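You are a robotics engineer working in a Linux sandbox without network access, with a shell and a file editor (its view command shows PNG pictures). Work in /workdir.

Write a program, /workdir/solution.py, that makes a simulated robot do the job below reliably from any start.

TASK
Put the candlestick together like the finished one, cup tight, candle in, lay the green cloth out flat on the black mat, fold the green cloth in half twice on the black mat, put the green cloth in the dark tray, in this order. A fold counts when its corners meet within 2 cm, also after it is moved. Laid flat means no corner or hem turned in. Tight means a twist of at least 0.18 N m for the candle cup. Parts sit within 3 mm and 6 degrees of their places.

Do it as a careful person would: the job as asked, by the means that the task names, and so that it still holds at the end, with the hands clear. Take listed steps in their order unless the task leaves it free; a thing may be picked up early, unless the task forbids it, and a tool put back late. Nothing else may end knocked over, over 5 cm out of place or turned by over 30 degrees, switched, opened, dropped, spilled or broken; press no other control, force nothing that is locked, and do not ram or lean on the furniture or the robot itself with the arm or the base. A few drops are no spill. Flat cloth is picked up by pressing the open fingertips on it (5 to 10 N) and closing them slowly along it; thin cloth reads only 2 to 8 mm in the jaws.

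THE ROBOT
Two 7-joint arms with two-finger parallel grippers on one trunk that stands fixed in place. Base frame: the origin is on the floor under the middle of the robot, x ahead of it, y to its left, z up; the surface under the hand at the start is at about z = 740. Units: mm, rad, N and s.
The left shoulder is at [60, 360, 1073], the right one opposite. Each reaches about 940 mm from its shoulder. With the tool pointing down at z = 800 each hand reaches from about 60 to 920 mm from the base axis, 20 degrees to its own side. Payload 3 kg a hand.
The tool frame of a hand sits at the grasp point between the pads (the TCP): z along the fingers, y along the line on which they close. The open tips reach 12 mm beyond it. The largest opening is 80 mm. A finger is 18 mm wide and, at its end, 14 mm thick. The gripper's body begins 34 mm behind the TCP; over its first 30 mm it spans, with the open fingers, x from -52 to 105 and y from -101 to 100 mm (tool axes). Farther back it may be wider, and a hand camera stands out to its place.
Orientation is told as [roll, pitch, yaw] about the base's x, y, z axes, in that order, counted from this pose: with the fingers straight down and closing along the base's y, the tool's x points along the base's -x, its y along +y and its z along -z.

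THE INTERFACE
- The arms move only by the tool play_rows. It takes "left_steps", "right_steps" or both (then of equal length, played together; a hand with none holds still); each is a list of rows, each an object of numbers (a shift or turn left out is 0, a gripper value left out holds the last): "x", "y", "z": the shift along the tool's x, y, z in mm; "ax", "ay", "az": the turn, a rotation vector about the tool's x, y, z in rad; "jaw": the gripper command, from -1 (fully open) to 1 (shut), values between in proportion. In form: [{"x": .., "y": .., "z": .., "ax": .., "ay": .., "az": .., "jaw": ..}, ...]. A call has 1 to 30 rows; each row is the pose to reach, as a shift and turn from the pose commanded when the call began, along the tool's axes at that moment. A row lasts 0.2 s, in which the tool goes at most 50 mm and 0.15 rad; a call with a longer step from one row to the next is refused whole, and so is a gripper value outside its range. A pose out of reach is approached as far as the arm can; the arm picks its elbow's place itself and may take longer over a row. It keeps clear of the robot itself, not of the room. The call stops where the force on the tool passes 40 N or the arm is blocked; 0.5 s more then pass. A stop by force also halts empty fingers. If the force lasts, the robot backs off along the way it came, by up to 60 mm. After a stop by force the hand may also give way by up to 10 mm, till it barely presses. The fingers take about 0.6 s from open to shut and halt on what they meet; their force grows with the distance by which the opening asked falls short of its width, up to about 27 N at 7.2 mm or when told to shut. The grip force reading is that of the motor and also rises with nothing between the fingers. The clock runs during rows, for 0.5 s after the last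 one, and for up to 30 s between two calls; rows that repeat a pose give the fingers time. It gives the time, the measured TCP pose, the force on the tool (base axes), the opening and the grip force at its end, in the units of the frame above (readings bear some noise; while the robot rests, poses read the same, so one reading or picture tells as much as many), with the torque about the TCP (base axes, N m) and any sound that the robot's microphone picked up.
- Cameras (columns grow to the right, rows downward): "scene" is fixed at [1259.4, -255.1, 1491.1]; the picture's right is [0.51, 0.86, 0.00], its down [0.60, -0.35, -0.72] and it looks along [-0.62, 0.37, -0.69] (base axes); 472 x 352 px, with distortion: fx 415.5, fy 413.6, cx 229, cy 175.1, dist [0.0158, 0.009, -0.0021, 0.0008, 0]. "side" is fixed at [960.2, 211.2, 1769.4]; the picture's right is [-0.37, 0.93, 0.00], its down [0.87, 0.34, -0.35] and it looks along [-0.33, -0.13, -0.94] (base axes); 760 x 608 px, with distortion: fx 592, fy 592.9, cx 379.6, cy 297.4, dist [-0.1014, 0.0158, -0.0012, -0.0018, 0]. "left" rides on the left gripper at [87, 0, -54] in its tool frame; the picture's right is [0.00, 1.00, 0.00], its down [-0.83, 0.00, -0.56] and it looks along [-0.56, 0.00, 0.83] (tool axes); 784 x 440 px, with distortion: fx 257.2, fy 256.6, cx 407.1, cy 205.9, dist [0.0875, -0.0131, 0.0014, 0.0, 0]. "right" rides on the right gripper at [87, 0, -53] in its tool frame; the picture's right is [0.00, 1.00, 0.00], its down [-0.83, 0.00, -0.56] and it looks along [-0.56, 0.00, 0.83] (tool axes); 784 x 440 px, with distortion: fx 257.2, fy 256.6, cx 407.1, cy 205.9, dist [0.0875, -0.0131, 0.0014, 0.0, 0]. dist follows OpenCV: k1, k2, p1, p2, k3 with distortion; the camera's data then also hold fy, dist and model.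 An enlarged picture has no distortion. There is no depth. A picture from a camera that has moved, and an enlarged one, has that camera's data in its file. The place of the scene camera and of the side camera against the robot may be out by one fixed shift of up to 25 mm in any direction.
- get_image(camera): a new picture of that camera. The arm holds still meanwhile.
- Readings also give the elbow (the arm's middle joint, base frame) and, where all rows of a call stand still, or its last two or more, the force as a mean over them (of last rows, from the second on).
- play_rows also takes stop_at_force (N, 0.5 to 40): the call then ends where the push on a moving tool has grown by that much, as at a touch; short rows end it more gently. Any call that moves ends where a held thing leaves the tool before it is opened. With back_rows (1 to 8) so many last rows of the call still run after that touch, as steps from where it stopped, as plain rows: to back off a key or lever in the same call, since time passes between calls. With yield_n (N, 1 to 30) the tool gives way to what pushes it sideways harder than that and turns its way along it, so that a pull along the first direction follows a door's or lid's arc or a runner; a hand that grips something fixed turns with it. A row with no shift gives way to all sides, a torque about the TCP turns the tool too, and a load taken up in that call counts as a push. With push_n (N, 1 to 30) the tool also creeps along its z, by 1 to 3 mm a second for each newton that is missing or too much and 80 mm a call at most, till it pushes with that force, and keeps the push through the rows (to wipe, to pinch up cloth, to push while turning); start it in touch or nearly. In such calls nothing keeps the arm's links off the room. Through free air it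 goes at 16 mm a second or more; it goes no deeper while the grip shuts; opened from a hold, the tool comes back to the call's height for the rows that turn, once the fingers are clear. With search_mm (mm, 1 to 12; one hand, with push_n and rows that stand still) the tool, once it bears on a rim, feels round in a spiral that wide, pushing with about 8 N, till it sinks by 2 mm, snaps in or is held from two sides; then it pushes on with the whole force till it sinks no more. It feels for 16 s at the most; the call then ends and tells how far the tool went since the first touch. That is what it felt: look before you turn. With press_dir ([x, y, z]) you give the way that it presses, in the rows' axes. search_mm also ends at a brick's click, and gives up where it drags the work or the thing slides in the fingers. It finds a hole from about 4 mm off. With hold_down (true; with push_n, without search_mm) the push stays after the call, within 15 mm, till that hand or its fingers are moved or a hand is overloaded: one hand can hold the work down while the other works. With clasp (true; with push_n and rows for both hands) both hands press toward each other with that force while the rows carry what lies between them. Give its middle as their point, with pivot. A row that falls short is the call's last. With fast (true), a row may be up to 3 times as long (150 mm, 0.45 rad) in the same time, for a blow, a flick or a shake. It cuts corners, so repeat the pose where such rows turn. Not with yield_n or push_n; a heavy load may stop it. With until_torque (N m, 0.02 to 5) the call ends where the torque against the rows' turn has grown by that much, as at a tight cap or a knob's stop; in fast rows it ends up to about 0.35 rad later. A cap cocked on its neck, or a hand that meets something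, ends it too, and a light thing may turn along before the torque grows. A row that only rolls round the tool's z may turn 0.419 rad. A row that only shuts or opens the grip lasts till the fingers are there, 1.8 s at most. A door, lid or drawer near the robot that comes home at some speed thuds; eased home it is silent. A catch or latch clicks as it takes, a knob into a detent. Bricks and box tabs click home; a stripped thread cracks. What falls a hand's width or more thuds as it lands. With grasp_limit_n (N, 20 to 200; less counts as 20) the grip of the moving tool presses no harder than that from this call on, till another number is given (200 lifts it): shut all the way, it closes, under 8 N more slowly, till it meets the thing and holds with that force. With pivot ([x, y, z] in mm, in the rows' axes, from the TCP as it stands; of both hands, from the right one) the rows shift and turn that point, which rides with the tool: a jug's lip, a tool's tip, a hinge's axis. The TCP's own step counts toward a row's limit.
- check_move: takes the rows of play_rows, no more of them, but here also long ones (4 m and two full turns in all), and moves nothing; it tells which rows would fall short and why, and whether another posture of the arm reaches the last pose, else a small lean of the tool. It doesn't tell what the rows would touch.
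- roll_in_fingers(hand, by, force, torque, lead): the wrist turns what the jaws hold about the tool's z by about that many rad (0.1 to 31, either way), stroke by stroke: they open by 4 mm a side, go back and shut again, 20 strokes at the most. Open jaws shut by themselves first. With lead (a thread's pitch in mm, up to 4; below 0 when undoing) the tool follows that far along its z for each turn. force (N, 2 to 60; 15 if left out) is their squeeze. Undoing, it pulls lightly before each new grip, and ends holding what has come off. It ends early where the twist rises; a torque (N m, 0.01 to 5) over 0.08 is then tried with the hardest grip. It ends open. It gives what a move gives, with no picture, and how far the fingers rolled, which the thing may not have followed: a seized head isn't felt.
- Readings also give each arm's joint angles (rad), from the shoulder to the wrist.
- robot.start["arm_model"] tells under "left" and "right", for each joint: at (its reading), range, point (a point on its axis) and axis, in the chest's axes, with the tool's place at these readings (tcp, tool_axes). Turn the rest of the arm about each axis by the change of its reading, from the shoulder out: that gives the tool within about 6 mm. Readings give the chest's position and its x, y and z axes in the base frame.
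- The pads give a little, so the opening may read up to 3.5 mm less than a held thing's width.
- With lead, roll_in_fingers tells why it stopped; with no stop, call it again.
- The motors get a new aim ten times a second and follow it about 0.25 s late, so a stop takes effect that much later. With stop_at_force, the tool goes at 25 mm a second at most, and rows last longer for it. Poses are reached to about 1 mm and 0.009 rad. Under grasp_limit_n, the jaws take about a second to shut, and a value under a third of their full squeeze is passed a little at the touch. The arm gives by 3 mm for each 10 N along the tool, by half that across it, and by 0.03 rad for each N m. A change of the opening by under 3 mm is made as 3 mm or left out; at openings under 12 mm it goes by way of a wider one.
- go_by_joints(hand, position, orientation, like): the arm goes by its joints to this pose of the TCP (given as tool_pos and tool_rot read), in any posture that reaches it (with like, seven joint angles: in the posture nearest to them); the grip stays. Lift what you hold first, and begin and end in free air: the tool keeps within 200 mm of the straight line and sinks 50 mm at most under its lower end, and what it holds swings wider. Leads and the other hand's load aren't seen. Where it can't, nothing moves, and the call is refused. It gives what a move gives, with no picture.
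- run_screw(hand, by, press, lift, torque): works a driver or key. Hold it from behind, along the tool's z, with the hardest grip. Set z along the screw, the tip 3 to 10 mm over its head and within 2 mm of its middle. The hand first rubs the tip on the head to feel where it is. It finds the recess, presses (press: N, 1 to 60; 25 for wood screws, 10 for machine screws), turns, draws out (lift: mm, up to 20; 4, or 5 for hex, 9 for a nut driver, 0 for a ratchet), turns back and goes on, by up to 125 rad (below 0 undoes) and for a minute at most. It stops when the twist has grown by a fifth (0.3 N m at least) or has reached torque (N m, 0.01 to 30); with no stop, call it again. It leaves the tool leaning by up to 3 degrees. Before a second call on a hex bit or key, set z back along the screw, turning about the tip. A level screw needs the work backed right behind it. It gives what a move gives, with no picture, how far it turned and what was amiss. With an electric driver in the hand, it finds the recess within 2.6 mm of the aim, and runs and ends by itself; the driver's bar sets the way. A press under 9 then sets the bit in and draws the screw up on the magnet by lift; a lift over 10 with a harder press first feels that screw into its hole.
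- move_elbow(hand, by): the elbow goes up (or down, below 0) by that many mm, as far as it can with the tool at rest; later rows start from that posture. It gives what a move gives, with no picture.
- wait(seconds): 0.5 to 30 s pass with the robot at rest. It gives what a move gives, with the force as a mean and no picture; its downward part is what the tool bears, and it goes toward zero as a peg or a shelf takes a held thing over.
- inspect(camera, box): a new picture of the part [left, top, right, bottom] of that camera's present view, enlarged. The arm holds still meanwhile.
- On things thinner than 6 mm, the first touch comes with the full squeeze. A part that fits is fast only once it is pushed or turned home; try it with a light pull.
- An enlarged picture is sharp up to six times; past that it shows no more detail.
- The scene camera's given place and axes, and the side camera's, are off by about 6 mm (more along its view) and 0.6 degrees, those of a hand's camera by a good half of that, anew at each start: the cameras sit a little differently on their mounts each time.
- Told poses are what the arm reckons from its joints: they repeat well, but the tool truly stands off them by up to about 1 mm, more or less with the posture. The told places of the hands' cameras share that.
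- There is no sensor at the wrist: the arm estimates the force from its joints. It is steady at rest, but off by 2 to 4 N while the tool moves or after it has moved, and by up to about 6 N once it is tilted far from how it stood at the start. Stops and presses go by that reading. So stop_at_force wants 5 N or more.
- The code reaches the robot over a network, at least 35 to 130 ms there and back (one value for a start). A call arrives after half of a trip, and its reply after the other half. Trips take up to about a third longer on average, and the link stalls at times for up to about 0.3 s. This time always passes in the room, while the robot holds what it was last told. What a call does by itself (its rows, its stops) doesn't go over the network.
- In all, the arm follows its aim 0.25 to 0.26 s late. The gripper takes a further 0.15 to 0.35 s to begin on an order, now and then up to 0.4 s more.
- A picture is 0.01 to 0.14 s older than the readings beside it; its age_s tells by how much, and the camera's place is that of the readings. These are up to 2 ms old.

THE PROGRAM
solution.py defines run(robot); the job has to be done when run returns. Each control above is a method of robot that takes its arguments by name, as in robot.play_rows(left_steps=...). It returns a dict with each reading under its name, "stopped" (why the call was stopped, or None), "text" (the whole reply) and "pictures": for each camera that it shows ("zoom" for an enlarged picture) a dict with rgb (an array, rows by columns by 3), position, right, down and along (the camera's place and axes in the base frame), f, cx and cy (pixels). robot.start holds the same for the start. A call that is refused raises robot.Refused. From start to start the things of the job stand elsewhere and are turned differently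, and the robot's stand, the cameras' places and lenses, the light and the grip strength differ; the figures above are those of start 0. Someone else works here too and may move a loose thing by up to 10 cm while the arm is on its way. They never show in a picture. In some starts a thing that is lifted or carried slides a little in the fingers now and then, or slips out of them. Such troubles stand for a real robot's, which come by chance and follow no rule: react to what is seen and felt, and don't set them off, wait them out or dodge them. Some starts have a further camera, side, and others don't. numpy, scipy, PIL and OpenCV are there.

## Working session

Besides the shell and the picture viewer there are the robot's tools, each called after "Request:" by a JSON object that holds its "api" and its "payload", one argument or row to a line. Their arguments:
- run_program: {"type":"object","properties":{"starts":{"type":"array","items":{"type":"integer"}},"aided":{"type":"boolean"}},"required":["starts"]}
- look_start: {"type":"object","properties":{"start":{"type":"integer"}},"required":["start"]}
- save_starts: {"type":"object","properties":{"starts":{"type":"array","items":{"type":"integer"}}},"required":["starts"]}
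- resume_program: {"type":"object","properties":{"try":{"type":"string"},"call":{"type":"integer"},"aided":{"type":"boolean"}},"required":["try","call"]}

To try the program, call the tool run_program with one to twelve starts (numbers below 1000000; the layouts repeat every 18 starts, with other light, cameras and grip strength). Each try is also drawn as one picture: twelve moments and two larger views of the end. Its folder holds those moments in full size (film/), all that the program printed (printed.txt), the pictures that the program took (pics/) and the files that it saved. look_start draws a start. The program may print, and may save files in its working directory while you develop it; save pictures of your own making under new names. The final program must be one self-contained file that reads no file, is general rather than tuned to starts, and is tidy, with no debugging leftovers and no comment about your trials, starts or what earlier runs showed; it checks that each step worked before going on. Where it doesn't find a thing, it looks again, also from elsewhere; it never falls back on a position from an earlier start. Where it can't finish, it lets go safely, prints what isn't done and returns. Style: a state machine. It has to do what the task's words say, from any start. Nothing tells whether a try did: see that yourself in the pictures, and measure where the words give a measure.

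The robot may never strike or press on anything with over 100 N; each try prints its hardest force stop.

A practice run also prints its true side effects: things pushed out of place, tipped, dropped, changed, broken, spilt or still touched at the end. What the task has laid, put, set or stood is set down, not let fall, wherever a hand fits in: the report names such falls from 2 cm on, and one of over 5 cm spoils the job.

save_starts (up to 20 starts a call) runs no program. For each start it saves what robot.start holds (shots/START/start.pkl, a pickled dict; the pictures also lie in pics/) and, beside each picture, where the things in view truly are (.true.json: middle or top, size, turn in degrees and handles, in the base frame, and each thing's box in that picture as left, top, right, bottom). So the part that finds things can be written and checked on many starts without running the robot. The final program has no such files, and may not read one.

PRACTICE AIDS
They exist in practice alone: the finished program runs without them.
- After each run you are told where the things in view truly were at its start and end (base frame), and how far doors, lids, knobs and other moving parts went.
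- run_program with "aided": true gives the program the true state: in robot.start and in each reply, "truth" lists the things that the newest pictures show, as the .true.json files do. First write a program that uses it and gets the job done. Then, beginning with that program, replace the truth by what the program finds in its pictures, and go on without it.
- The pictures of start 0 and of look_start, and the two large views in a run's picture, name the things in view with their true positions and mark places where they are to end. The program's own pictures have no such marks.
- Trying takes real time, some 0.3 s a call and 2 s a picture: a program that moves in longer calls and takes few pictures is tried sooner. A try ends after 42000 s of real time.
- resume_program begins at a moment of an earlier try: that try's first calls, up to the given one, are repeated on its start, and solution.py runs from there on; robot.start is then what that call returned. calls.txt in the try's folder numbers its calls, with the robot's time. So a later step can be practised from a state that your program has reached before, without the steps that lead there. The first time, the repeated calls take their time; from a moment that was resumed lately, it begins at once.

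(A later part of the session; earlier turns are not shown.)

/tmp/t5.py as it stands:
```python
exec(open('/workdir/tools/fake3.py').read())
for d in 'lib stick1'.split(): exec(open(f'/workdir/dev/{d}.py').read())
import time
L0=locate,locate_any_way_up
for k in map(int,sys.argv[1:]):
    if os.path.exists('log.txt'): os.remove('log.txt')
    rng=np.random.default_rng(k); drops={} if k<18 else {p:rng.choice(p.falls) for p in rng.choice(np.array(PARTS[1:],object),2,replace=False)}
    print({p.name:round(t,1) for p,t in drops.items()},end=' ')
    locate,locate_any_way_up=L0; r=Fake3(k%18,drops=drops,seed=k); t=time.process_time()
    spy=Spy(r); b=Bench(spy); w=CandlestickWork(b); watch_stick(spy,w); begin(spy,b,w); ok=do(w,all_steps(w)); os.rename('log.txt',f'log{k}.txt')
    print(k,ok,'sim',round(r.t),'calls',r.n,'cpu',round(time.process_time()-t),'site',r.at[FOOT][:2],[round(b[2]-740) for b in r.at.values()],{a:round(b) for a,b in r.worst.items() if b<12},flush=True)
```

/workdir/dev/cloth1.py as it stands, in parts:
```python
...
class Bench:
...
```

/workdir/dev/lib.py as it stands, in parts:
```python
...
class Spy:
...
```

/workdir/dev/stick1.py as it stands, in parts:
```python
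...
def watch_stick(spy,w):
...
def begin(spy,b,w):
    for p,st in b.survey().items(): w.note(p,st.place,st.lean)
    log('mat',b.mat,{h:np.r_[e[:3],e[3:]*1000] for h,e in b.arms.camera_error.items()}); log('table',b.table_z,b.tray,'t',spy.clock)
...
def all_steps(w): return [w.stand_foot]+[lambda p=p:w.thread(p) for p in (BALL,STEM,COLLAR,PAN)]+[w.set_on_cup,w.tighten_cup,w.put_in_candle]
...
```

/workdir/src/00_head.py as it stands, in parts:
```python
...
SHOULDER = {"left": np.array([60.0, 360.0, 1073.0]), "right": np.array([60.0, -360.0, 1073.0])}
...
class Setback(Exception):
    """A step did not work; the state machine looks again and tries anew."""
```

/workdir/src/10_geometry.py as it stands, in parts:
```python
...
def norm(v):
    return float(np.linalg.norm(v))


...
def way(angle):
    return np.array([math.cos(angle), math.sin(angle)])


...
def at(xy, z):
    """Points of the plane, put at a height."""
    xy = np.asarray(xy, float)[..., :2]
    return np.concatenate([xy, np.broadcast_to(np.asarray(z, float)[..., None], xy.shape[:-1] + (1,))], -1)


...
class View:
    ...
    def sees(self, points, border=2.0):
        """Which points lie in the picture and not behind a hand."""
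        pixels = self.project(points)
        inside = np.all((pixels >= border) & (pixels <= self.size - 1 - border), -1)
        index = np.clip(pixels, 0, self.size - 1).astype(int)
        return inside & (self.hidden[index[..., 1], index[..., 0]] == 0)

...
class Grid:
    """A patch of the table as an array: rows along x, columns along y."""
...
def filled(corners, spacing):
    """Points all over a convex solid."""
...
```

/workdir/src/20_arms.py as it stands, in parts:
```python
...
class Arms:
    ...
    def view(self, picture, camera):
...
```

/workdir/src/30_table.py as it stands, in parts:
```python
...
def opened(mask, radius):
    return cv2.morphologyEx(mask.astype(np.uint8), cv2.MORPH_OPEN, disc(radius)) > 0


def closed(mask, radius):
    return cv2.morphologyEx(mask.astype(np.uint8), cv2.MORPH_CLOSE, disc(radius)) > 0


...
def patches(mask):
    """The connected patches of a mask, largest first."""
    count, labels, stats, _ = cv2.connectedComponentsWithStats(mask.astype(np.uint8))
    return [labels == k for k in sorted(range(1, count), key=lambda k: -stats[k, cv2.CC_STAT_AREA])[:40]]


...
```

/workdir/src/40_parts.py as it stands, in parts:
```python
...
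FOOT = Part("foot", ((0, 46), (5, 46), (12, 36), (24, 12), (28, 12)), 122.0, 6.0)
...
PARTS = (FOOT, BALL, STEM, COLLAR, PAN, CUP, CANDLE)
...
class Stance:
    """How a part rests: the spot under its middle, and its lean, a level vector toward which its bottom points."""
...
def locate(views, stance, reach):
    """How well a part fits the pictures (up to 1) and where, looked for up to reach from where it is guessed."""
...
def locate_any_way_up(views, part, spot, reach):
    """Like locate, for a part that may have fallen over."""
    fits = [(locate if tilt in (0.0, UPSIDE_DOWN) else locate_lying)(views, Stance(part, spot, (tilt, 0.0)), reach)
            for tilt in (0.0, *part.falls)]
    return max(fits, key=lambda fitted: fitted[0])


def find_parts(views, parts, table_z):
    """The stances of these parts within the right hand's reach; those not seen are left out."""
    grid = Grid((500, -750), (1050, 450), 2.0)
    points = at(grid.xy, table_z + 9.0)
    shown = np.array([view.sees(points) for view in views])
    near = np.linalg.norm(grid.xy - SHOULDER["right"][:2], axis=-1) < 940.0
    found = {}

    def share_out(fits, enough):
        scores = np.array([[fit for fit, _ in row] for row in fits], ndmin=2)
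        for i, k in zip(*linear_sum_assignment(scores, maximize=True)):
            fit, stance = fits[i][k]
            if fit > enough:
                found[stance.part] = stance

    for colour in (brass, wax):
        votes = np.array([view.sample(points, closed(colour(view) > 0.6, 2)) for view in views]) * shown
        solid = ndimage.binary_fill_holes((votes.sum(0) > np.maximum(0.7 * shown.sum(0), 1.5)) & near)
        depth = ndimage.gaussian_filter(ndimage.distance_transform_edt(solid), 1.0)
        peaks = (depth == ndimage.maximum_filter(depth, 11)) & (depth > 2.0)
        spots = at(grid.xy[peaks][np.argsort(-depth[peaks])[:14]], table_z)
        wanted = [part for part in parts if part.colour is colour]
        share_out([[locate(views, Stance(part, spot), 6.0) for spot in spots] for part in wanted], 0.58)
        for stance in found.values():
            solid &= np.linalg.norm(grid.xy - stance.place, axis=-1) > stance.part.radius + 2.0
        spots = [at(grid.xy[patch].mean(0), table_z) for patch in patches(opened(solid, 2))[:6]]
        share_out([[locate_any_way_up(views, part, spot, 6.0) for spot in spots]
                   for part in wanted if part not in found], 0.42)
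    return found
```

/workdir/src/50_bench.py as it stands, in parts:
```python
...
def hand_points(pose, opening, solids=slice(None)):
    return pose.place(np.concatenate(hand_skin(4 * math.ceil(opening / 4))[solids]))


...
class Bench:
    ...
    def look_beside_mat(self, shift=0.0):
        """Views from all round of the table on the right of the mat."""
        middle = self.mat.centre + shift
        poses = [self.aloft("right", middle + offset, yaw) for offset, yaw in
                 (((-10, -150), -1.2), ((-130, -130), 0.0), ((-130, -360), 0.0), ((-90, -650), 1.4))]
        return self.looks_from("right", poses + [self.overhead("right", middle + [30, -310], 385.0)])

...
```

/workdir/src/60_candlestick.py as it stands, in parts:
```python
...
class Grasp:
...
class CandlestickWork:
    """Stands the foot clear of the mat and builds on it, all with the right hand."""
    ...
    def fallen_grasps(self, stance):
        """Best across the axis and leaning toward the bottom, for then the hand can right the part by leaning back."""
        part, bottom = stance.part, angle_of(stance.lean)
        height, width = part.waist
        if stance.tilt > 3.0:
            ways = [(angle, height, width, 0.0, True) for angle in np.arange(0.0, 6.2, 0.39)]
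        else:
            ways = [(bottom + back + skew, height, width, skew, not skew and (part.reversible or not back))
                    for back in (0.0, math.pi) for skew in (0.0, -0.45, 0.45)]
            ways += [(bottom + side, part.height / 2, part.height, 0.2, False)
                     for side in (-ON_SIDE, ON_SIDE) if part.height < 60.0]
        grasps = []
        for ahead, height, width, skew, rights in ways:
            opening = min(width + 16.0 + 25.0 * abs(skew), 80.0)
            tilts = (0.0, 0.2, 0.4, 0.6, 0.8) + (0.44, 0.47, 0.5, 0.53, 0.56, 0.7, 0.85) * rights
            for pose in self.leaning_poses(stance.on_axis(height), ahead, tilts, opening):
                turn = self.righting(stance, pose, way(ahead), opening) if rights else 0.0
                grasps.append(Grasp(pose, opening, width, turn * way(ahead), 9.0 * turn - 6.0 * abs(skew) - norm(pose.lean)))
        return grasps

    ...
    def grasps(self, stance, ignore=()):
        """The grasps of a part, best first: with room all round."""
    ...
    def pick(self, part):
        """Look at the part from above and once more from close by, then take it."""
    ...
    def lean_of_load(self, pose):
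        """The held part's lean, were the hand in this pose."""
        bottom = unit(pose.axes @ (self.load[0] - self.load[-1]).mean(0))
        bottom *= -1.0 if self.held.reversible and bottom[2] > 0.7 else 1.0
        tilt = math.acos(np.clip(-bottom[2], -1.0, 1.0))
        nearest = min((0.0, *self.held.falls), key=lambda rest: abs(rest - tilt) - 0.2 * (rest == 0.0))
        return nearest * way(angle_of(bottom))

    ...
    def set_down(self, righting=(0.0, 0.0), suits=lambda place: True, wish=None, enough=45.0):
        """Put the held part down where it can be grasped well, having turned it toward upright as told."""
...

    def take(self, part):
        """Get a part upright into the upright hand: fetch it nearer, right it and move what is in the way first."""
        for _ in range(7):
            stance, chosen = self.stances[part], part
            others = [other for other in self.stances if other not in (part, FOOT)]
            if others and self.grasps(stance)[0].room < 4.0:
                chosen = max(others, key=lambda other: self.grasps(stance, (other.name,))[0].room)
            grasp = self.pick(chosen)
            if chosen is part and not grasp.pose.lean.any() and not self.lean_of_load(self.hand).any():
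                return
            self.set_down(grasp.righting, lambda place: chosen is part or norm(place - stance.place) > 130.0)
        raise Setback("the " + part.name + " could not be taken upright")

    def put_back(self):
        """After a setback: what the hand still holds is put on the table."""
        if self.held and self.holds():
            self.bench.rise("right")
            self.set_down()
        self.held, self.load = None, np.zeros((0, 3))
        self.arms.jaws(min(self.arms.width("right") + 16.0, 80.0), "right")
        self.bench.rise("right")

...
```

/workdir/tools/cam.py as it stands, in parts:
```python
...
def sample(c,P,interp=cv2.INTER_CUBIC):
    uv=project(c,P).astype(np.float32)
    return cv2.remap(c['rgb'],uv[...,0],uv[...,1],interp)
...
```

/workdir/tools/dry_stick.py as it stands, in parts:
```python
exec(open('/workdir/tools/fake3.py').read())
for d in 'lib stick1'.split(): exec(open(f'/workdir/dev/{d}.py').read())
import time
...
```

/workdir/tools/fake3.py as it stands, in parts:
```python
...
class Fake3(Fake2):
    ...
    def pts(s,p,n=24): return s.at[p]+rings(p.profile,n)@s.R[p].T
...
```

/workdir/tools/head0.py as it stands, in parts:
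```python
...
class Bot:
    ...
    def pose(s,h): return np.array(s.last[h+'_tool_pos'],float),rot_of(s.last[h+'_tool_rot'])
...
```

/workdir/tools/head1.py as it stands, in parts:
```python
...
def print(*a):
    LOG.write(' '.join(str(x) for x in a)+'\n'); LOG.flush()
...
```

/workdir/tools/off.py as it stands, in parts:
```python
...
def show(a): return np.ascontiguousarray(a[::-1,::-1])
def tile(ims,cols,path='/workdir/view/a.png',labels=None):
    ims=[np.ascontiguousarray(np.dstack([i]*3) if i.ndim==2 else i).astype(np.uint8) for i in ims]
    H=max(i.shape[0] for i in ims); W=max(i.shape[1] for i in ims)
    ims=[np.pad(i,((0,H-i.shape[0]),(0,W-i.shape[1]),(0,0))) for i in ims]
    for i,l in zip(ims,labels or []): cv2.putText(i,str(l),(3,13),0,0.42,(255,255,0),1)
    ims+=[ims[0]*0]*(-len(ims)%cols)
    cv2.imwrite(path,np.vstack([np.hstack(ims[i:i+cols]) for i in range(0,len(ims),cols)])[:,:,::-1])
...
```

```bash
cd /workdir; cat src/70_cloth.py; cat dev/cloth2.py dev/dbg.py
```

```text
# ---------------------------------------------------------------------------------------------------------------
# The cloth
# ---------------------------------------------------------------------------------------------------------------

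@dataclass
class Grip:
    """Where a hand pinches: one fingertip on the cloth, the other just outside its edge."""
    pose: Pose
    inward: np.ndarray
    opening: float
    cost: float


class ClothWork:
    """Spreads, folds and puts away the cloth, judging each step by a picture from above."""

    OPENING = 44.0
    OUTSIDE = 5.0  # from the outer fingertip to the cloth's edge
    INSET = 14.0  # from the middle of the fingers to the hem beside them
    PRESS = 7.0
    FOLD_OPENING = 56.0
    SECOND_OPENING = 64.0
    SECOND_SHIFT = 0.0
    PIN = True

    def __init__(self, bench):
        self.bench, self.arms = bench, bench.arms
        self.let_go = []  # (place, corner likeness) of what the hands held last
        self.missed = []  # grips that closed on nothing
        self.areas = []
        self.turn_over = False  # whether the cloth has to be turned over before it is laid out again

    def look(self, z=None):
        bench = self.bench
        bench.park("left")
        middle = bench.mat.centre
        bench.cruise("right", bench.overhead("right", middle - [15.0, 0.0]), width=80.0)
        z = bench.mat_z + 3.0 if z is None else z
        shape = Shape(self.arms.zoom("right", at(Rectangle(middle, bench.mat.size + 70.0, 0.0).corners(), z)), z, middle)
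        if not shape.whole:
            bench.cruise("right", bench.overhead("right", (middle + shape.centre) / 2 - [25.0, 0.0], 470.0))
            shape = Shape(self.arms.look("right"), z, shape.centre)
        return shape

    # Pinching ----------------------------------------------------------------------------------------------------

    def grips_at(self, hand, middle, inward, opening):
        """The ways in which a hand can close along a direction at a place."""
        bench, grips = self.bench, []
        tips = middle + np.outer([-1, 1], inward) * (opening / 2 + 7.0)
        if not bench.grid.lookup(bench.top, tips, False).all():
            return grips
        for yaw in wrap(angle_of(inward) - math.pi / 2) + math.pi * np.arange(-2, 3):
            outward = way(yaw) * math.copysign(1.0, way(yaw) @ way(heading(hand, middle)))
            for tilt in np.arange(0.0, 0.55, 0.05):
                pose = Pose(at(middle, bench.mat_z + TIP), yaw, tilt * outward)
                if yaw_allowed(hand, pose) and reach_left(hand, pose) > 5.0:
                    pose = bench.resting(pose, opening, bench.mat_z)
                    if bench.room_for(hand, pose, opening) >= 5.0:
                        again = sum(norm(old.pose.point - pose.point) < 35.0 and old.inward @ inward > 0.9
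                                    for old in self.missed)
                        grips.append(Grip(pose, inward, opening, tilt + 0.5 * again))
                    break
        return grips

    def grips_on(self, hand, shape, tip):
        """Pinches at a tip.  They close along the threads, for a fold across them can leave a kink."""
        start = tip.point + self.INSET * math.sqrt(2) * tip.inward
        opening = self.OPENING + min(16.0, 8.0 * sum(norm(old.pose.point[:2] - start) < 40.0 for old in self.missed))
        grips = []
        for angle in shape.weave(start) + math.pi / 2 * np.arange(4):
            inward = way(angle)
            if inward @ tip.inward > 0.4:
                edge = next((d for d in range(1, 36) if not shape.covers(start - d * inward)), 36)
                middle = start + (opening / 2 - edge - self.OUTSIDE) * inward
                if shape.covers(middle + (opening / 2 + 5.0) * inward):
                    grips += self.grips_at(hand, middle, inward, opening)
        return grips

    def approach(self, grips):
        """The way to the grips: one hand after the other at cruising height, then down together."""
        above = {hand: self.bench.aloft(hand, grip.pose.point, grip.pose.yaw) for hand, grip in grips.items()}
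        down = {hand: [grip.pose.moved(UP * 80.0), grip.pose.moved(UP * 14.0)] for hand, grip in grips.items()}
        return above, down

    def can_reach(self, grips, then=()):
        above, down = self.approach(grips)
        arms, bench = self.arms, self.bench
        if len(grips) == 2:
            turned = bench.parking("left", above["left"].yaw)
            paths = {"left": [arms.aim["left"], turned, above["left"]], "right": [above["right"]] * 3}
        elif "left" in grips:
            paths = {"left": [arms.aim["left"], above["left"]], "right": [bench.parking("right")] * 2}
            down["right"] = [bench.parking("right")] * 2
        else:
            paths = {"right": [above["right"]]}
        return arms.can_follow({hand: path + down[hand] + [poses[hand] for poses in then]
                                for hand, path in paths.items()})

    def pinch(self, grips, pin=False):
        """Press the open fingertips on the cloth, close them slowly along it and lift a little.

        With pin, the inner fingertip stays where it is, so that it does not shift one layer on another."""
        arms, bench = self.arms, self.bench
        above, down = self.approach(grips)
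        if "right" not in grips:
            bench.park("right")
        for hand in sorted(grips, reverse=True):
            bench.cruise(hand, above[hand], width=grips[hand].opening)
        if arms.follow(down) or arms.fell_short:
            raise Setback("the way down to the cloth was blocked")
        arms.follow({hand: [grip.pose.moved(UP * 4.0)] for hand, grip in grips.items()}, step=10.0)
        shares = [0.0] * 4 + ([0.1, 0.2, 0.3, 0.4, 0.5, 0.6, 0.7, 1.0, 1.0, 1.0] if pin else [0.25, 0.5, 1.0])
        arms.play({hand: [arms.aim[hand].moved(at(pin * share * grip.opening / 2 * grip.inward, 0.0)) for share in shares]
                   for hand, grip in grips.items()},
                  {hand: [(1 - share) * grip.opening for share in shares] for hand, grip in grips.items()},
                  push_n=self.PRESS, grasp_limit_n=200.0)
        arms.jaws(0.0, *grips)
        arms.follow({hand: [arms.aim[hand].moved(UP * 25.0)] for hand in grips}, step=13.0)
        empty = [grip for hand, grip in grips.items() if not self.holds(hand)]
        if empty:
            self.missed += empty
            self.release(grips)
            raise Setback("the fingers closed on nothing")
        self.missed = []

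    def holds(self, hand):
        return 0.4 < self.arms.width(hand) < 25.0

    def release(self, hands, z=None, hover=4.0, widest=56.0, stroke=(0.0, 0.0, 8.0)):
        """Set down what the hands hold, open them as far as there is room, stroke away and lift them off."""
        arms, bench = self.arms, self.bench
        z = bench.mat_z if z is None else z
        low = {hand: bench.resting(arms.aim[hand], widest, z, hover) for hand in hands}
        opening = next((width for width in np.arange(widest, 16.0, -8.0)
                        if all(bench.room_for(hand, pose, width) >= 5.0 for hand, pose in low.items())), 16.0)
        arms.follow({hand: [pose] for hand, pose in low.items()}, step=12.0)
        arms.jaws(opening, *hands)
        arms.follow({hand: [pose.moved(stroke), pose.moved(stroke + UP * 12.0), pose.moved(stroke + UP * 50.0)]
                     for hand, pose in low.items()}, step=15.0)
        bench.rise(*hands)

    def carry(self, paths, step=30.0):
        stopped = self.arms.follow(paths, step=step)
        if not all(self.holds(hand) for hand in paths):
            raise Setback("the cloth slipped out of the fingers")
        if stopped:
            stopped = self.arms.follow({hand: path[-1:] for hand, path in paths.items()}, step=step)
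        if stopped or not all(self.holds(hand) for hand in paths):
            raise Setback("the hands were stopped while they carried the cloth")

    def reaching(self, hand, point, yaw):
        """The pose nearest to upright at a point, or as near to the point as the arm gets."""
        point = np.array(point, float)
        while (pose := within_reach(hand, point, yaw, most=0.95)) is None:
            point[0] -= 4.0
        return pose

    # Spreading ---------------------------------------------------------------------------------------------------

    def trail(self, hand):
        """Let the cloth hang from one hand, then draw it across the mat so that its lowest corner trails."""
        bench, here = self.bench, self.arms.aim[hand]
        ends = {"left": [(-175, -150), (65, 135)], "right": [(-165, 175), (25, -125)]}[hand]
        start, end = bench.mat.centre + np.array(ends, float)
        low, high = np.array(YAW_RANGE[hand]) + sorted((heading(hand, start), heading(hand, end)), reverse=True)
        yaw = float(np.clip(here.yaw, low, high))
        way_points = [at(here.point, bench.mat_z + 220.0), at(start, bench.mat_z + 400.0)]
        self.carry({hand: [self.reaching(hand, point, yaw) for point in way_points]}, 44.0)
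        way_points = [at(start + 0.25 * (end - start), bench.mat_z + 340.0), at(end, bench.mat_z + 40.0)]
        self.carry({hand: [self.reaching(hand, point, yaw) for point in way_points]})
        self.release([hand], hover=10.0)
        return end

    def shake_out(self, shape, tips):
        """With one hand, from a true corner if one shows, else from the tip that hung lowest."""
        origin = self.let_go[0][0] if self.let_go else shape.centre
        reach = max(norm(tip.point - origin) for tip in tips)
        choices = [(grip.cost - 1.5 * max(tip.likeness - 0.4, 0) - norm(tip.point - origin) / reach
                    + (0.3 if hand == "right" else 0.0) + 0.02 * abs(grip.pose.yaw - self.arms.aim[hand].yaw),
                    hand, grip, tip) for tip in tips for hand in HANDS for grip in self.grips_on(hand, shape, tip)]
        depth = ndimage.distance_transform_edt(shape.mask & (self.bench.mat.outside(shape.grid.xy) < 0))
        middle = shape.grid.xy[np.unravel_index(np.argmax(depth), depth.shape)]
        choices += [(0.2 + grip.cost, hand, grip, Tip(middle, way(0.0), np.eye(2), 0.0)) for hand in HANDS for turn in (0, 1)
                    for grip in self.grips_at(hand, middle, way(shape.weave(middle) + turn * math.pi / 2), 64.0)]
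        for _, hand, grip, tip in sorted(choices, key=lambda choice: choice[0])[:10]:
            if self.can_reach({hand: grip}):
                self.pinch({hand: grip})
                self.let_go = [(self.trail(hand), tip.likeness)]
                return
        raise Setback("no part of the cloth can be pinched")

    def line(self, x, height, span, yaws):
        """Both hands side by side over the mat."""
        middle = self.bench.mat.centre[1] - 12.0 + max(0.0, span - 290.0) / 4
        poses = {hand: self.reaching(hand, (x, middle + side * span / 2, self.bench.mat_z + height), yaws[hand])
                 for hand, side in zip(HANDS, (1, -1))}
        x = min(pose.point[0] for pose in poses.values())
        return {hand: self.reaching(hand, (x, *pose.point[1:]), pose.yaw) for hand, pose in poses.items()}

    def carry_both(self, lines, step=30.0):
        self.carry({hand: [poses[hand] for poses in lines] for hand in HANDS}, step)

    def hanging(self, grips):
        """The yaws and the span with which both hands first hold up the cloth."""
        across = (grips["left"].pose.point - grips["right"].pose.point)[:2]
        turn = wrap(math.pi / 2 - angle_of(across))
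        return {hand: grip.pose.yaw + turn for hand, grip in grips.items()}, norm(across) - 8.0

    def pair_up(self, shape, pairs):
        """Grips for both hands on the best pair of tips that they can take together; the pairs come with a cost."""
        options = functools.cache(lambda hand, k: self.grips_on(hand, shape, tips[k]))
        tips = [tip for _, left, right in pairs for tip in (left, right)]
        number = {id(tip): k for k, tip in enumerate(tips)}
        choices = []
        for cost, left, right in sorted(pairs, key=lambda pair: pair[0])[:14]:
            across = unit(left.point - right.point)
            for both in itertools.product(options("left", number[id(left)]), options("right", number[id(right)])):
                askew = sum(0.15 * abs(grip.inward @ across) - 0.05 * side * grip.pose.axes[:2, 0] @ across
                            for grip, side in zip(both, (1, -1)))
                choices.append((cost + askew + both[0].cost + both[1].cost, dict(zip(HANDS, both)), (left, right)))
        asked = 0
        for _, grips, chosen in sorted(choices, key=lambda choice: choice[0]):
            yaws, span = self.hanging(grips)
            lines = [self.line(self.bench.mat.centre[0] + x, 330.0, span, yaws) for x in (-150.0, 60.0)]
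            opening = max(grip.opening for grip in grips.values())
            if (all(yaw_allowed(hand, pose) for poses in lines for hand, pose in poses.items())
                    and gap_between_hands({hand: grip.pose for hand, grip in grips.items()}, opening) > 18.0
                    and gap_between_hands(lines[0], 0.0) > 18.0):
                if self.can_reach(grips, lines[:1]):
                    return grips, chosen
                asked += 1
                if asked > 10:
                    break
        return None, None

    def stretch(self, x, span, most, yaws):
        """Move the hands apart till the cloth between them is taut.  Tells the span that leaves it just slack."""
        arms = self.arms
        for _ in range(4):
            poses = self.line(x, 330.0, most, yaws)
            stopped = arms.follow({hand: [poses[hand]] for hand in HANDS}, step=5.0, stop_at_force=5.0)
            if not all(self.holds(hand) for hand in HANDS):
                raise Setback("the cloth slipped out of the fingers")
            span = arms.pose("left").point[1] - arms.pose("right").point[1]
            if not stopped:
                return span
            if arms.force("right")[1] - arms.force("left")[1] > 3.0:
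                break
        return span - 6.0

    @property
    def before_table(self):
        return self.bench.mat.corners()[:, 0].min() - 80.0

    def spread(self, grips, tips):
        """Hold the cloth up with both hands, stretch it and lay it down.

        Two corners of one hem are laid down toward the robot, which leaves the cloth flat.  Anything else is drawn
        in over the table's edge, which strokes out the corners that hang free and leaves them within reach."""
        arms, bench = self.arms, self.bench
        middle, out = bench.mat.centre[0], self.before_table
        self.pinch(grips)
        yaws, span = self.hanging(grips)
        lifted = {hand: self.reaching(hand, at(grip.pose.point, bench.mat_z + 170.0), grip.pose.yaw)
                  for hand, grip in grips.items()}
        self.carry_both([lifted, self.line(middle - 100.0, 330.0, span, yaws)], 40.0)
        span = self.stretch(middle - 100.0, span, CLOTH_SIDE + 50.0, yaws)
        hem = min(tip.likeness for tip in tips) > 0.45 and abs(span - (CLOTH_SIDE - 2 * self.INSET)) < 20.0
        self.turn_over = hem and not self.turn_over
        if self.turn_over:
            end = middle - CLOTH_SIDE / 2 + 12.0
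            self.carry_both([self.line(end + 295.0, 312.0, span, yaws)], 35.0)
            stops = ((225, 285), (45, 60), (0, 22))
            self.carry_both([self.line(end + x, height, span, yaws) for x, height in stops], 44.0)
            self.release(HANDS, stroke=(-12.0, 0.0, 8.0))
        else:
            self.carry_both([self.line(out, 330.0, span, yaws)], 30.0)
            stops = ((out, 120), (out + 90, 80), (middle + 100, 45))
            self.carry_both([self.line(x, height, span, yaws) for x, height in stops], 35.0)
            self.release(HANDS, hover=8.0)
        self.let_go = [(arms.aim[hand].point[:2], tip.likeness) for hand, tip in zip(HANDS, tips)]

    def lies_flat(self, shape):
        """A full square with all four corners out, inside the mat."""
        square = Rectangle.around(shape.outline)
        tips = [tip.point for tip in shape.tips()]
        return (np.all(np.abs(square.size - CLOTH_SIDE) < 16.0) and shape.area > 0.955 * CLOTH_SIDE ** 2
                and all(min(norm(tip - corner) for tip in tips) < 16.0 for corner in square.corners())
                and self.bench.mat.outside(shape.outline).max() < 2.0)

    def pairs(self, shape, tips):
        """Pairs of places to hold the cloth up by, with their costs: the best are the two ends of one hem."""
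        def worth(tip):
            return max([tip.likeness] + [0.75 * was for place, was in self.let_go if norm(place - tip.point) < 50.0])

        def along_side(tip, other):
            return float((tip.sides @ unit(other.point - tip.point)).max() > 0.95) * min(1.0, worth(tip) + 0.3)

        couples = [(-worth(one) - worth(other), one, other) for one, other in itertools.combinations(tips, 2)]
        couples += [(-1.2 * tip.likeness, tip, end) for tip in tips if tip.likeness > 0.6 for end in shape.hem_ends(tip)]
        pairs = []
        for cost, one, other in couples:
            length = norm(one.point - other.point)
            cost += max(0.0, CLOTH_SIDE - length) / 250.0 + 0.8 * (length > CLOTH_SIDE + 35.0)
            cost -= 0.25 * (along_side(one, other) + along_side(other, one))
            for left, right in ((one, other), (other, one)):
                across = unit(left.point - right.point)
                if length > 150.0 and across[1] > -0.25:
                    pairs.append((cost + 0.15 * (1 - across[1]), left, right))
        return pairs

    def open_further(self, shape):
        """One step toward a flat cloth."""
        tips = shape.tips()
        share = shape.area / CLOTH_SIDE ** 2
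        self.areas.append(share)
        stalled = len(self.areas) > 3 and max(self.areas[-3:]) < min(0.75, max(self.areas[:-3]) + 0.03)
        if share > 0.27 and not stalled:
            grips, chosen = self.pair_up(shape, self.pairs(shape, tips))
            if grips:
                return self.spread(grips, chosen)
        self.areas, self.turn_over = [], False
        self.shake_out(shape, tips)

    def put_down(self):
        """After a setback: whatever a hand still holds is laid on the mat."""
        holding = [hand for hand in HANDS if self.holds(hand)]
        high = [hand for hand in holding if self.arms.aim[hand].point[2] > self.bench.mat_z + 70.0]
        if len(holding) == 1 and high:
            self.bench.park(*(hand for hand in HANDS if hand not in holding))
            self.let_go = [(self.trail(holding[0]), 0.0)]
        elif holding:
            self.release(holding, hover=15.0)

    # Folding -----------------------------------------------------------------------------------------------------

    def double(self, grips, yaws, places):
        """Lift the cloth by its middle line, so that its halves hang together, and draw it in over the table's edge."""
        bench, out = self.bench, self.before_table
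        self.pinch(grips)
        end = bench.mat.centre[0] - 25.0
        self.carry({hand: [self.reaching(hand, at(grip.pose.point, bench.mat_z + 185.0), grip.pose.yaw)]
                    for hand, grip in grips.items()}, 25.0)
        for stops, step in ((((out, 185),), 30.0), (((out, 75), (out + 90, 55), (end - 30, 30), (end, 24)), 20.0)):
            self.carry({hand: [self.reaching(hand, (x, places[hand], bench.mat_z + height), yaws[hand])
                               for x, height in stops] for hand in grips}, step)
        self.release(grips, hover=2.0 + 8.0 / len(grips), widest=32.0, stroke=(50.0, 0.0, 0.0))

    def fold_first(self, shape):
        """Both hands take the middles of the side hems."""
        tips = shape.tips()
        near_right, far_right, far_left, near_left = (min((tip.point for tip in tips), key=lambda point: norm(point - corner))
                                                      for corner in Rectangle.around(shape.outline).corners())
        middles = {"left": (near_left + far_left) / 2, "right": (near_right + far_right) / 2}
        across = unit(middles["left"] - middles["right"])
        options = []
        for hand, side in zip(HANDS, (1, -1)):
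            edge = next(d for d in range(-25, 100) if shape.covers(middles[hand] - side * d * across))
            middle = middles[hand] - side * (edge + 16.0) * across
            options.append(sorted(self.grips_at(hand, middle, left_of(across), self.FOLD_OPENING),
                                  key=lambda grip: abs(grip.pose.yaw + side * math.pi / 2)))
        for both in itertools.product(*options):
            grips = dict(zip(HANDS, both))
            if self.can_reach(grips):
                yaws, span = self.hanging(grips)
                middle = self.bench.mat.centre[1] - 5.0
                return self.double(grips, yaws, {"left": middle + span / 2 + 4.0, "right": middle - span / 2 - 4.0})
        raise Setback("the side hems cannot be pinched")

    def left_grip(self, middle, inward, opening, yaw):
        grips = self.grips_at("left", middle, inward, opening)
        for grip in sorted(grips, key=lambda grip: grip.cost + abs(grip.pose.yaw - yaw)):
            if self.can_reach({"left": grip}):
                return grip
        raise Setback("the folded cloth cannot be pinched")

    def fold_second(self, shape):
        """The left hand takes the middle of the strip."""
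        strip = Rectangle.around(shape.outline)
        grip = self.left_grip(strip.place([self.SECOND_SHIFT, 0.0]), strip.axes[1], self.SECOND_OPENING, 0.0)
        self.double({"left": grip}, {"left": grip.pose.yaw - strip.yaw - math.pi / 2}, {"left": self.bench.mat.centre[1] + 40.0})

    def stow(self, shape):
        """The left hand takes the packet by its last fold and draws it into the tray, over the near rim."""
        bench, tray = self.bench, self.bench.tray
        packet = Rectangle.around(shape.outline)
        inward, opening = -packet.axes[0], self.OPENING + 4.0
        edge = next(d for d in range(400) if not shape.covers(packet.centre - d * inward))
        grip = self.left_grip(packet.centre + (opening / 2 - edge - self.OUTSIDE) * inward, inward, opening, -math.pi / 2)
        self.pinch({"left": grip}, pin=self.PIN)
        yaw = grip.pose.yaw + tray.yaw - packet.yaw
        rim = -tray.size[0] / 2
        self.carry({"left": [self.reaching("left", at(grip.pose.point[:2] + 30.0 * inward, bench.mat_z + 185.0), grip.pose.yaw)]}, 25.0)
        for stops, step in ((((-35, 185),), 30.0), (((-35, 145), (40, 135), (85, 105), (120, 65), (158, 34)), 15.0)):
            self.carry({"left": [self.reaching("left", at(tray.place([rim + x, 0.0]), bench.table_z + height), yaw)
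                                 for x, height in stops]}, step)
        self.release(["left"], z=bench.table_z + 5.0, hover=10.0, widest=20.0, stroke=at(26.0 * tray.axes[0], 0.0))

    def pat(self, points, z):
        """Press down what stands up at these places."""
        arms, bench = self.arms, self.bench
        bench.cruise("left", bench.aloft("left", points[0], -math.pi / 2), width=0.0)
        for point in points:
            pose = self.reaching("left", at(point, z + TIP), -math.pi / 2)
            arms.move("left", pose.moved(UP * 50.0), pose.moved(UP * 30.0))
            arms.move("left", pose, step=5.0, stop_at_force=6.0)
            arms.move("left", pose.moved(UP * 50.0))
def quick_survey(b):
    a=b.arms
    views=[a.view(a.reading['pictures'][h],h) for h in HANDS]
    b.mat=find_mat(views,b.table_z); c=b.mat.centre
    b.park('left','right')
    for p in [b.overhead('left',c+[-15,20]),Pose(at(c+[-60,230],1060),-1.57)]:
        b.cruise('left',p); views.append(a.look('left'))
    b.park('left')
    for p in [Pose(at(c+[-130,-130],1060),0),Pose(at(c+[-20,-170],1060),1.57),b.overhead('right',c+[-15,-20])]:
        b.cruise('right',p); views.append(a.look('right'))
    b.mat,a.camera_error=fit_mat_and_cameras(views,b.mat,b.table_z)
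    log('mat',b.mat,{h:np.r_[e[:3],e[3:]*1000] for h,e in a.camera_error.items()})
    b.tray=Rectangle(c+[-5,310],np.array([225.,225]),0)
    o=b.tray.outside(b.grid.xy); b.note_heights(np.where((o<0)&(o>-8),25.0,0.0)); b.top=b.grid.xy[...,0]>560
def clear_foot(b,spy,foot):
    a=b.arms; S=np.array([612.,b.mat.centre[1]-435]); y=0.3
    b.cruise('right',Pose(at(foot,1060),y),width=30); a.move('right',Pose(at(foot,866),y)); a.jaws(0,'right')
    a.move('right',Pose(at(foot,1000),y),Pose(at(S,1000),y),Pose(at(S,872),y),step=30); a.move('right',Pose(at(S,866),y),step=3); a.jaws(40,'right'); b.rise('right')
    b.standing['foot']=[(S,46,26),(S,4,141)]
def side_shot(spy,b,name,pts):
    a=b.arms; b.park('right'); p=np.mean(pts,0)
    b.cruise('left',Pose(at(p+[-215,0],1060),-math.pi,(0.45,0)),width=80); a.move('left',Pose(at(p+[-125,0],810),-math.pi,(0.45,0)))
    v=a.zoom('left',np.r_[at(pts,740),at(pts,790)]); cv2.imwrite(f'side_{name}.png',v.rgb[:,:,::-1]); b.rise('left')
def run(robot):
    k=which(robot); spy=Spy(robot); b=Bench(spy); watch_cloth(spy); w=ClothWork(b)
    w.FOLD_OPENING=[48.,62.,76.][k%3]; w.SECOND_OPENING=[56.,76.][k%2]; w.SECOND_SHIFT=[0.,0.,25.,25.][k%4]; w.PIN=k<6
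    log('V',w.FOLD_OPENING,w.SECOND_OPENING,w.SECOND_SHIFT,w.PIN)
    try:
        quick_survey(b); b.cruise('right',Pose((700,b.mat.centre[1]-260,1060),0.3)); b.arms.look('right')
        clear_foot(b,spy,np.array(spy.truth['candlestick foot']['centre'][:2]))
        stage=0; n=0
        while stage<4 and n<12 and _time.time()-_T0<3000:
            n+=1
            try:
                s=w.look()
                if stage==0:
                    if w.lies_flat(s) or (n>5 and s.area>0.93*CLOTH_SIDE**2): stage=1; n=min(n,6)
                    else: w.open_further(s); continue
                [0,w.fold_first,w.fold_second,w.stow][stage](s); stage+=1
            except Setback as e:
                log('SETBACK',e); w.label='setback'; w.put_down()
        if stage==4:
            for name in ('tray','pat'):
                b.cruise('left',b.overhead('left',b.tray.centre),width=80); v=b.arms.zoom('left',at(b.tray.corners(),745)); s=Shape(v,750,b.tray.centre); top_picture(spy,v,s,name,750)
                r=Rectangle.around(s.outline)
                if name=='tray': w.pat([r.place(r.size*[-.5,.5]+[16,-14]),r.place(r.size*[.5,0]-[16,0])],745)
        else: w.look()
    except Exception:
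        log(_tb.format_exc()); print(_tb.format_exc()[-200:])
_shots=[0]
def top_picture(spy,view,shape,label,z):
    t=spy.truth.get('green cloth',{}); L=CLOTH_SIDE
    log(label,'area',round(shape.area/L/L,2),'truth',t.get('own_corners'),t.get('lies_open'))
    im=np.ascontiguousarray(view.sample(at(shape.grid.xy,z)))
    px=lambda p:tuple(int(q) for q in (np.asarray(p)[:2]-shape.grid.low)[::-1])
    tips=shape.tips()
    for p in tips: cv2.circle(im,px(p.point),7,(255,0,0))
    for p in t.get('own_corners',[]): cv2.drawMarker(im,px(p),(255,0,255),cv2.MARKER_TILTED_CROSS,7)
    im=np.ascontiguousarray(im[::-1,::-1][110:-110,110:-110])
    for p in tips:
        if p.likeness>0.4: u,v=px(p.point); cv2.putText(im,f'{p.likeness*10:.0f}',(549-u+6,549-v+6),0,0.6,(255,255,0),2)
    cv2.putText(im,f"{label} {shape.area/L/L:.2f} {t.get('lies_open')} #{spy.n}",(3,20),0,0.7,(255,255,0),2)
    _shots[0]+=1; cv2.imwrite(f'top_{_shots[0]:02d}.png',im[:,:,::-1])
def watch_cloth(spy):
    init=Shape.__init__
    def keep(self,view,z,around): self.view=view; self.z=z; init(self,view,z,around)
    Shape.__init__=keep
    def wrapm(name,after):
        f=getattr(ClothWork,name)
        def g(self,*a,**k):
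            log('>',name,*[x for x in a if isinstance(x,(str,float))]); r=f(self,*a,**k); after(self,a,r); return r
        setattr(ClothWork,name,g)
    wrapm('look',lambda s,a,r: top_picture(spy,r.view,r,getattr(s,'label',''),r.z))
    wrapm('pinch',lambda s,a,r: log('pinched',{h:(s.arms.width(h),g.pose.point[:2],g.inward,round(g.pose.yaw,1)) for h,g in a[0].items()}))
    wrapm('stretch',lambda s,a,r: log('span',round(a[1]),'->',round(r)))
    for n in ('spread','trail','fold_first','fold_second','stow'): wrapm(n,lambda s,a,r,n=n: setattr(s,'label',n if n!='spread' else 'toward' if s.turn_over else 'away'))
```

```bash
cd /workdir; cat /tmp/o1.txt | tail -3; python - <<'E'
p='src/60_candlestick.py'; s=open(p).read()
s=s.replace('''                grasps.append(Grasp(pose, opening, width, turn * way(ahead), 9.0 * turn - 6.0 * abs(skew) - norm(pose.lean)))
''','''                merit = 9.0 * turn - 6.0 * abs(skew) - max(norm(pose.lean), turn - norm(pose.lean))
                grasps.append(Grasp(pose, opening, width, turn * way(ahead), merit))
''')
open(p,'w').write(s)
E
cat > /tmp/t7.py <<'E'
exec(open('/workdir/tools/fake3.py').read())
for d in 'lib stick1'.split(): exec(open(f'/workdir/dev/{d}.py').read())
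k=24; rng=np.random.default_rng(k); drops={p:rng.choice(p.falls) for p in rng.choice(np.array(PARTS[1:],object),2,replace=False)}
r=Fake3(k%18,drops=drops,seed=k); spy=Spy(r); b=Bench(spy); w=CandlestickWork(b); watch_stick(spy,w); begin(spy,b,w); do(w,all_steps(w),1)
print({p.name:(r.pts(p).mean((0,1)),r.R[p][:,2]) for p in PARTS})
w.put_back(); vs=b.look_beside_mat(); cv2.imwrite('/workdir/view/a.png',np.vstack([vs[2].rgb,vs[4].rgb])[:,:,::-1])
E
cd /tmp/w2; timeout 300 python /tmp/t7.py
```

```text
SETBACK the cup could not be taken upright
SETBACK the cup could not be taken upright
20 False sim 638 calls 490 cpu 126 site [ 605.  -390.2] [0, 28, 54, 104, 120, 13, 0] {'table': 6, 'box3': 9, 'drip pan': 10, 'candle': 6}
SETBACK the stem slipped out of the fingers
{'foot': (array([ 605. , -390. ,  753.8]), array([0., 0., 1.])), 'ball': (array([ 605. , -390.1,  781. ]), array([0., 0., 1.])), 'stem': (array([ 715.7, -298.2,  752. ]), array([ 0.5, -0.9,  0. ])), 'collar': (array([ 921., -166.,  748.]), array([0., 0., 1.])), 'drip pan': (array([ 635. , -209. ,  748.1]), array([0., 0., 1.])), 'cup': (array([ 700., -254.,  756.]), array([0., 0., 1.])), 'candle': (array([ 770. , -255. ,  801.3]), array([0., 0., 1.]))}
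```

View /workdir/view/a.png

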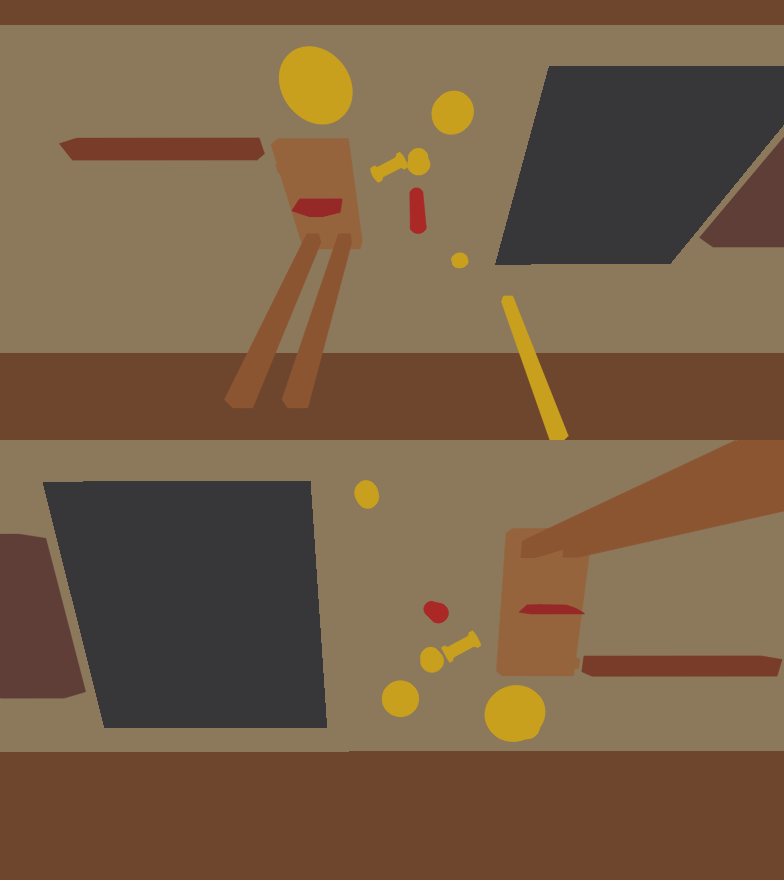

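```bash
cd /workdir; python - <<'E'
p='src/40_parts.py'; s=open(p).read()
old=s[s.index("def find_parts("):]
new='''def thickest(grid, mask, z):
    """The spots where a mask is thicker than round about, the thickest first."""
    depth = ndimage.gaussian_filter(ndimage.distance_transform_edt(mask), 1.0)
    peaks = (depth == ndimage.maximum_filter(depth, 11)) & (depth > 2.0)
    return list(at(grid.xy[peaks][np.argsort(-depth[peaks])], z))


def find_parts(views, parts, table_z):
    """The stances of these parts within the right hand's reach; those not seen are left out."""
    grid = Grid((500, -750), (1050, 450), 2.0)
    points = at(grid.xy, table_z + 9.0)
    shown = np.array([view.sees(points) for view in views])
    near = np.linalg.norm(grid.xy - SHOULDER["right"][:2], axis=-1) < 940.0
    found = {}
    for colour in (brass, wax):
        wanted = [part for part in parts if part.colour is colour]
        votes = np.array([view.sample(points, closed(colour(view) > 0.6, 2)) for view in views]) * shown
        solid = ndimage.binary_fill_holes((votes.sum(0) > np.maximum(0.7 * shown.sum(0), 1.5)) & near)
        spots = thickest(grid, solid, table_z)[:14]
        fits = [[locate(views, Stance(part, spot), 6.0) for spot in spots] for part in wanted]
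        scores = np.array([[fit for fit, _ in row] for row in fits], ndmin=2)
        found.update({wanted[i]: fits[i][k][1] for i, k in zip(*linear_sum_assignment(scores, maximize=True))
                      if scores[i, k] > 0.58})
        while missing := [part for part in wanted if part not in found]:
            for stance in found.values():
                solid &= KDTree(filled(stance.points.reshape(-1, 3), 3.0)[:, :2]).query(grid.xy, 1, 0, 2, 4.0)[0] > 4.0
            spots = [at(grid.xy[patch].mean(0), table_z) for patch in patches(opened(solid, 2))[:4]]
            spots += [spot for spot in thickest(grid, solid, table_z)[:3]
                      if all(norm(spot - other) > 6.0 for other in spots)]
            fit, stance = max((locate_any_way_up(views, part, spot, 6.0) for part in missing for spot in spots),
                              key=lambda fitted: fitted[0], default=(0.0, None))
            if fit < 0.42:
                break
            found[stance.part] = stance
    return found
'''
s=s.replace(old,new)
open(p,'w').write(s)
E
cd /tmp/w; grep -v '^  #' log20.txt | tail -28 | cut -c1-200
```

```text
< pick t=0.0 (array([ 755., -270.,  820.]), 3.09, array([0., 0.]), 41.0, 'room', 30.0, 'right', 0.0, 'w', np.float64(20.970720171140695))   
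> set_down 
< set_down t=0.0    
> pick candle
SIGHT 568 candle 4 z955 yaw3.09 fit 0.96 at 755.00 -270.00 moved 0.00 0.00 lean 0.00 0.00 truth None None None
SIGHT 570 candle 4 z864 yaw3.09 fit 0.96 at 755.07 -270.07 moved 0.07 -0.07 lean 0.00 0.00 truth None None None
< pick t=0.0 (array([ 755., -270.,  820.]), 3.09, array([0., 0.]), 41.0, 'room', 30.0, 'right', 0.0, 'w', np.float64(20.970720171140695))   
> set_down 
< set_down t=0.0    
> pick candle
SIGHT 581 candle 4 z955 yaw3.09 fit 0.96 at 755.00 -270.00 moved 0.00 0.00 lean 0.00 0.00 truth None None None
SIGHT 583 candle 4 z864 yaw3.09 fit 0.96 at 755.07 -270.07 moved 0.07 -0.07 lean 0.00 0.00 truth None None None
< pick t=0.0 (array([ 755., -270.,  820.]), 3.09, array([0., 0.]), 41.0, 'room', 30.0, 'right', 0.0, 'w', np.float64(20.970720171140695))   
> set_down 
< set_down t=0.0    
> pick candle
SIGHT 594 candle 4 z955 yaw3.09 fit 0.96 at 755.00 -270.00 moved 0.00 0.00 lean 0.00 0.00 truth None None None
SIGHT 596 candle 4 z864 yaw3.09 fit 0.96 at 755.07 -270.07 moved 0.07 -0.07 lean 0.00 0.00 truth None None None
< pick t=0.0 (array([ 755., -270.,  820.]), 3.09, array([0., 0.]), 41.0, 'room', 30.0, 'right', 0.0, 'w', np.float64(20.970720171140695))   
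> set_down 
< set_down t=0.0    
> pick candle
SIGHT 607 candle 4 z955 yaw3.09 fit 0.96 at 755.00 -270.00 moved 0.00 0.00 lean 0.00 0.00 truth None None None
SIGHT 609 candle 4 z864 yaw3.09 fit 0.96 at 755.07 -270.07 moved 0.07 -0.07 lean 0.00 0.00 truth None None None
< pick t=0.0 (array([ 755., -270.,  820.]), 3.09, array([0., 0.]), 41.0, 'room', 30.0, 'right', 0.0, 'w', np.float64(20.970720171140695))   
> set_down 
< set_down t=0.0    
SETBACK the cup could not be taken upright
```

```bash
cd /tmp/w; grep -v '^  #' log20.txt | grep -n -A14 "cup slipped" | cut -c1-200
```

```text
72:SETBACK the cup slipped out of the fingers
73-> find 
74-< find t=0.0    candle[ 840.8 -257. ] foot[ 604.7 -389.8] cup[ 917.5 -287.4]L1.51,-3.02
75-> pick candle
76-SIGHT 209 candle 4 z955 yaw2.75 fit 0.96 at 841.09 -257.13 moved 0.26 -0.13 lean 0.00 0.00 truth None None None
77-SIGHT 212 candle 4 z864 yaw2.75 fit 0.96 at 841.09 -257.06 moved 0.00 0.07 lean 0.00 0.00 truth None None None
78-< pick t=0.0 (array([ 841.1, -257.1,  820. ]), 2.75, array([0., 0.]), 41.0, 'room', 15.0, 'right', 0.0, 'w', np.float64(20.982028879742636))   
79-> set_down 
80-< set_down t=0.0    
81-> pick candle
82-SIGHT 224 candle 4 z955 yaw2.75 fit 0.96 at 755.00 -270.00 moved 0.00 0.00 lean 0.00 0.00 truth None None None
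83-SIGHT 226 candle 4 z864 yaw2.75 fit 0.96 at 755.00 -269.93 moved 0.00 0.07 lean 0.00 0.00 truth None None None
84-< pick t=0.0 (array([ 755., -270.,  820.]), 2.75, array([0., 0.]), 41.0, 'room', 30.0, 'right', 0.0, 'w', np.float64(20.979908250538035))   
85-> set_down 
86-< set_down t=0.0    
```

```bash
cd /workdir; python - <<'E'
p='src/60_candlestick.py'; s=open(p).read()
s=s.replace("for back in (0.0, math.pi) for skew in (0.0, -0.45, 0.45)]","for back in (0.0, math.pi) for skew in (0.0, -0.4, 0.4, -0.75, 0.75)]")
s=s.replace("opening = min(width + 16.0 + 25.0 * abs(skew), 80.0)","opening = min(width + 16.0 + 0.6 * part.height * abs(skew), 80.0)")
old=s[s.index("    def take("):s.index("    def put_back(")]
new='''    def clear_way(self, part):
        """Move aside a part that leaves no room to grasp this one."""
        stance = self.stances[part]
        if self.grasps(stance)[0].room >= 4.0:
            return
        for other in [other for other in self.stances if other not in (part, FOOT)]:
            grasp = self.grasps(stance, (other.name,))[0]
            if grasp.room >= 4.0:
                taken = KDTree(hand_points(grasp.pose, grasp.opening)[:, :2])
                self.set_down(self.pick(other).righting, lambda place: taken.query(place)[0] > other.radius + 30.0)
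                return

    def take(self, part):
        """Get a part upright into the upright hand, fetching it nearer and righting it first if need be."""
        for _ in range(6):
            self.clear_way(part)
            grasp = self.pick(part)
            if not grasp.pose.lean.any() and not self.lean_of_load(self.hand).any():
                return
            self.set_down(grasp.righting)
        raise Setback("the " + part.name + " could not be taken upright")

'''
s=s.replace(old,new)
open(p,'w').write(s)
E
cd /tmp/w; (timeout 500 python /tmp/t5.py 20 25 26 > /tmp/o1.txt 2>&1 &) ; cd /tmp/w2; timeout 500 python /tmp/t5.py 24 27 28; sleep 30; cat /tmp/o1.txt
```

```text
{'stem': np.float64(1.6), 'candle': np.float64(1.6)} SETBACK the stem slipped out of the fingers
SETBACK the fingers missed the stem
SETBACK the fingers missed the stem
SETBACK the fingers missed the stem
SETBACK the fingers missed the stem
SETBACK the fingers missed the stem
24 False sim 280 calls 165 cpu 113 site [ 605. -390.] [0, 28, 12, 0, 0, 0, 0] {'stem': 7, 'candle': 7}
{'cup': np.float64(1.5), 'ball': np.float64(1.4)} SETBACK the ball slipped out of the fingers
SETBACK the cup slipped out of the fingers
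SETBACK the fingers missed the cup
SETBACK the fingers missed the cup
SETBACK the fingers missed the cup
SETBACK the fingers missed the cup
27 False sim 344 calls 223 cpu 71 site [ 604.9 -390.3] [0, 28, 54, 104, 120, 13, 0] {'table': 6}
{'candle': np.float64(1.6), 'drip pan': np.float64(3.1)} SETBACK the drip pan slipped out of the fingers
SETBACK the candle slipped out of the fingers
SETBACK the fingers missed the candle
SETBACK the fingers missed the candle
SETBACK the fingers missed the candle
SETBACK the fingers missed the candle
28 False sim 435 calls 259 cpu 87 site [ 605.1 -390.4] [0, 28, 54, 104, 120, 131, 10] {'table': 6}
{'stem': np.float64(1.6), 'cup': np.float64(1.5)} SETBACK the stem slipped out of the fingers
SETBACK the cup slipped out of the fingers
SETBACK there is no room to grasp the cup
SETBACK there is no room to grasp the cup
SETBACK there is no room to grasp the cup
SETBACK there is no room to grasp the cup
20 False sim 289 calls 173 cpu 71 site [ 605.  -390.2] [0, 28, 54, 104, 120, 13, 0] {'table': 6, 'box3': 9, 'drip pan': 10, 'candle': 6}
{'collar': np.float64(1.6), 'ball': np.float64(1.4)} SETBACK the ball slipped out of the fingers
SETBACK the collar slipped out of the fingers
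   dropped askew collar 0.20053582681691529
25 True sim 399 calls 245 cpu 67 site [ 605. -390.] [0, 28, 54, 104, 120, 131, 146] {'table': 6}
{'cup': np.float64(1.5), 'collar': np.float64(1.6)} SETBACK the collar slipped out of the fingers
   dropped askew collar 0.20000146042607211
SETBACK the cup slipped out of the fingers
26 True sim 397 calls 244 cpu 63 site [ 604.9 -390.1] [0, 28, 54, 104, 120, 131, 146] {'table': 6, 'cup': 8}
```

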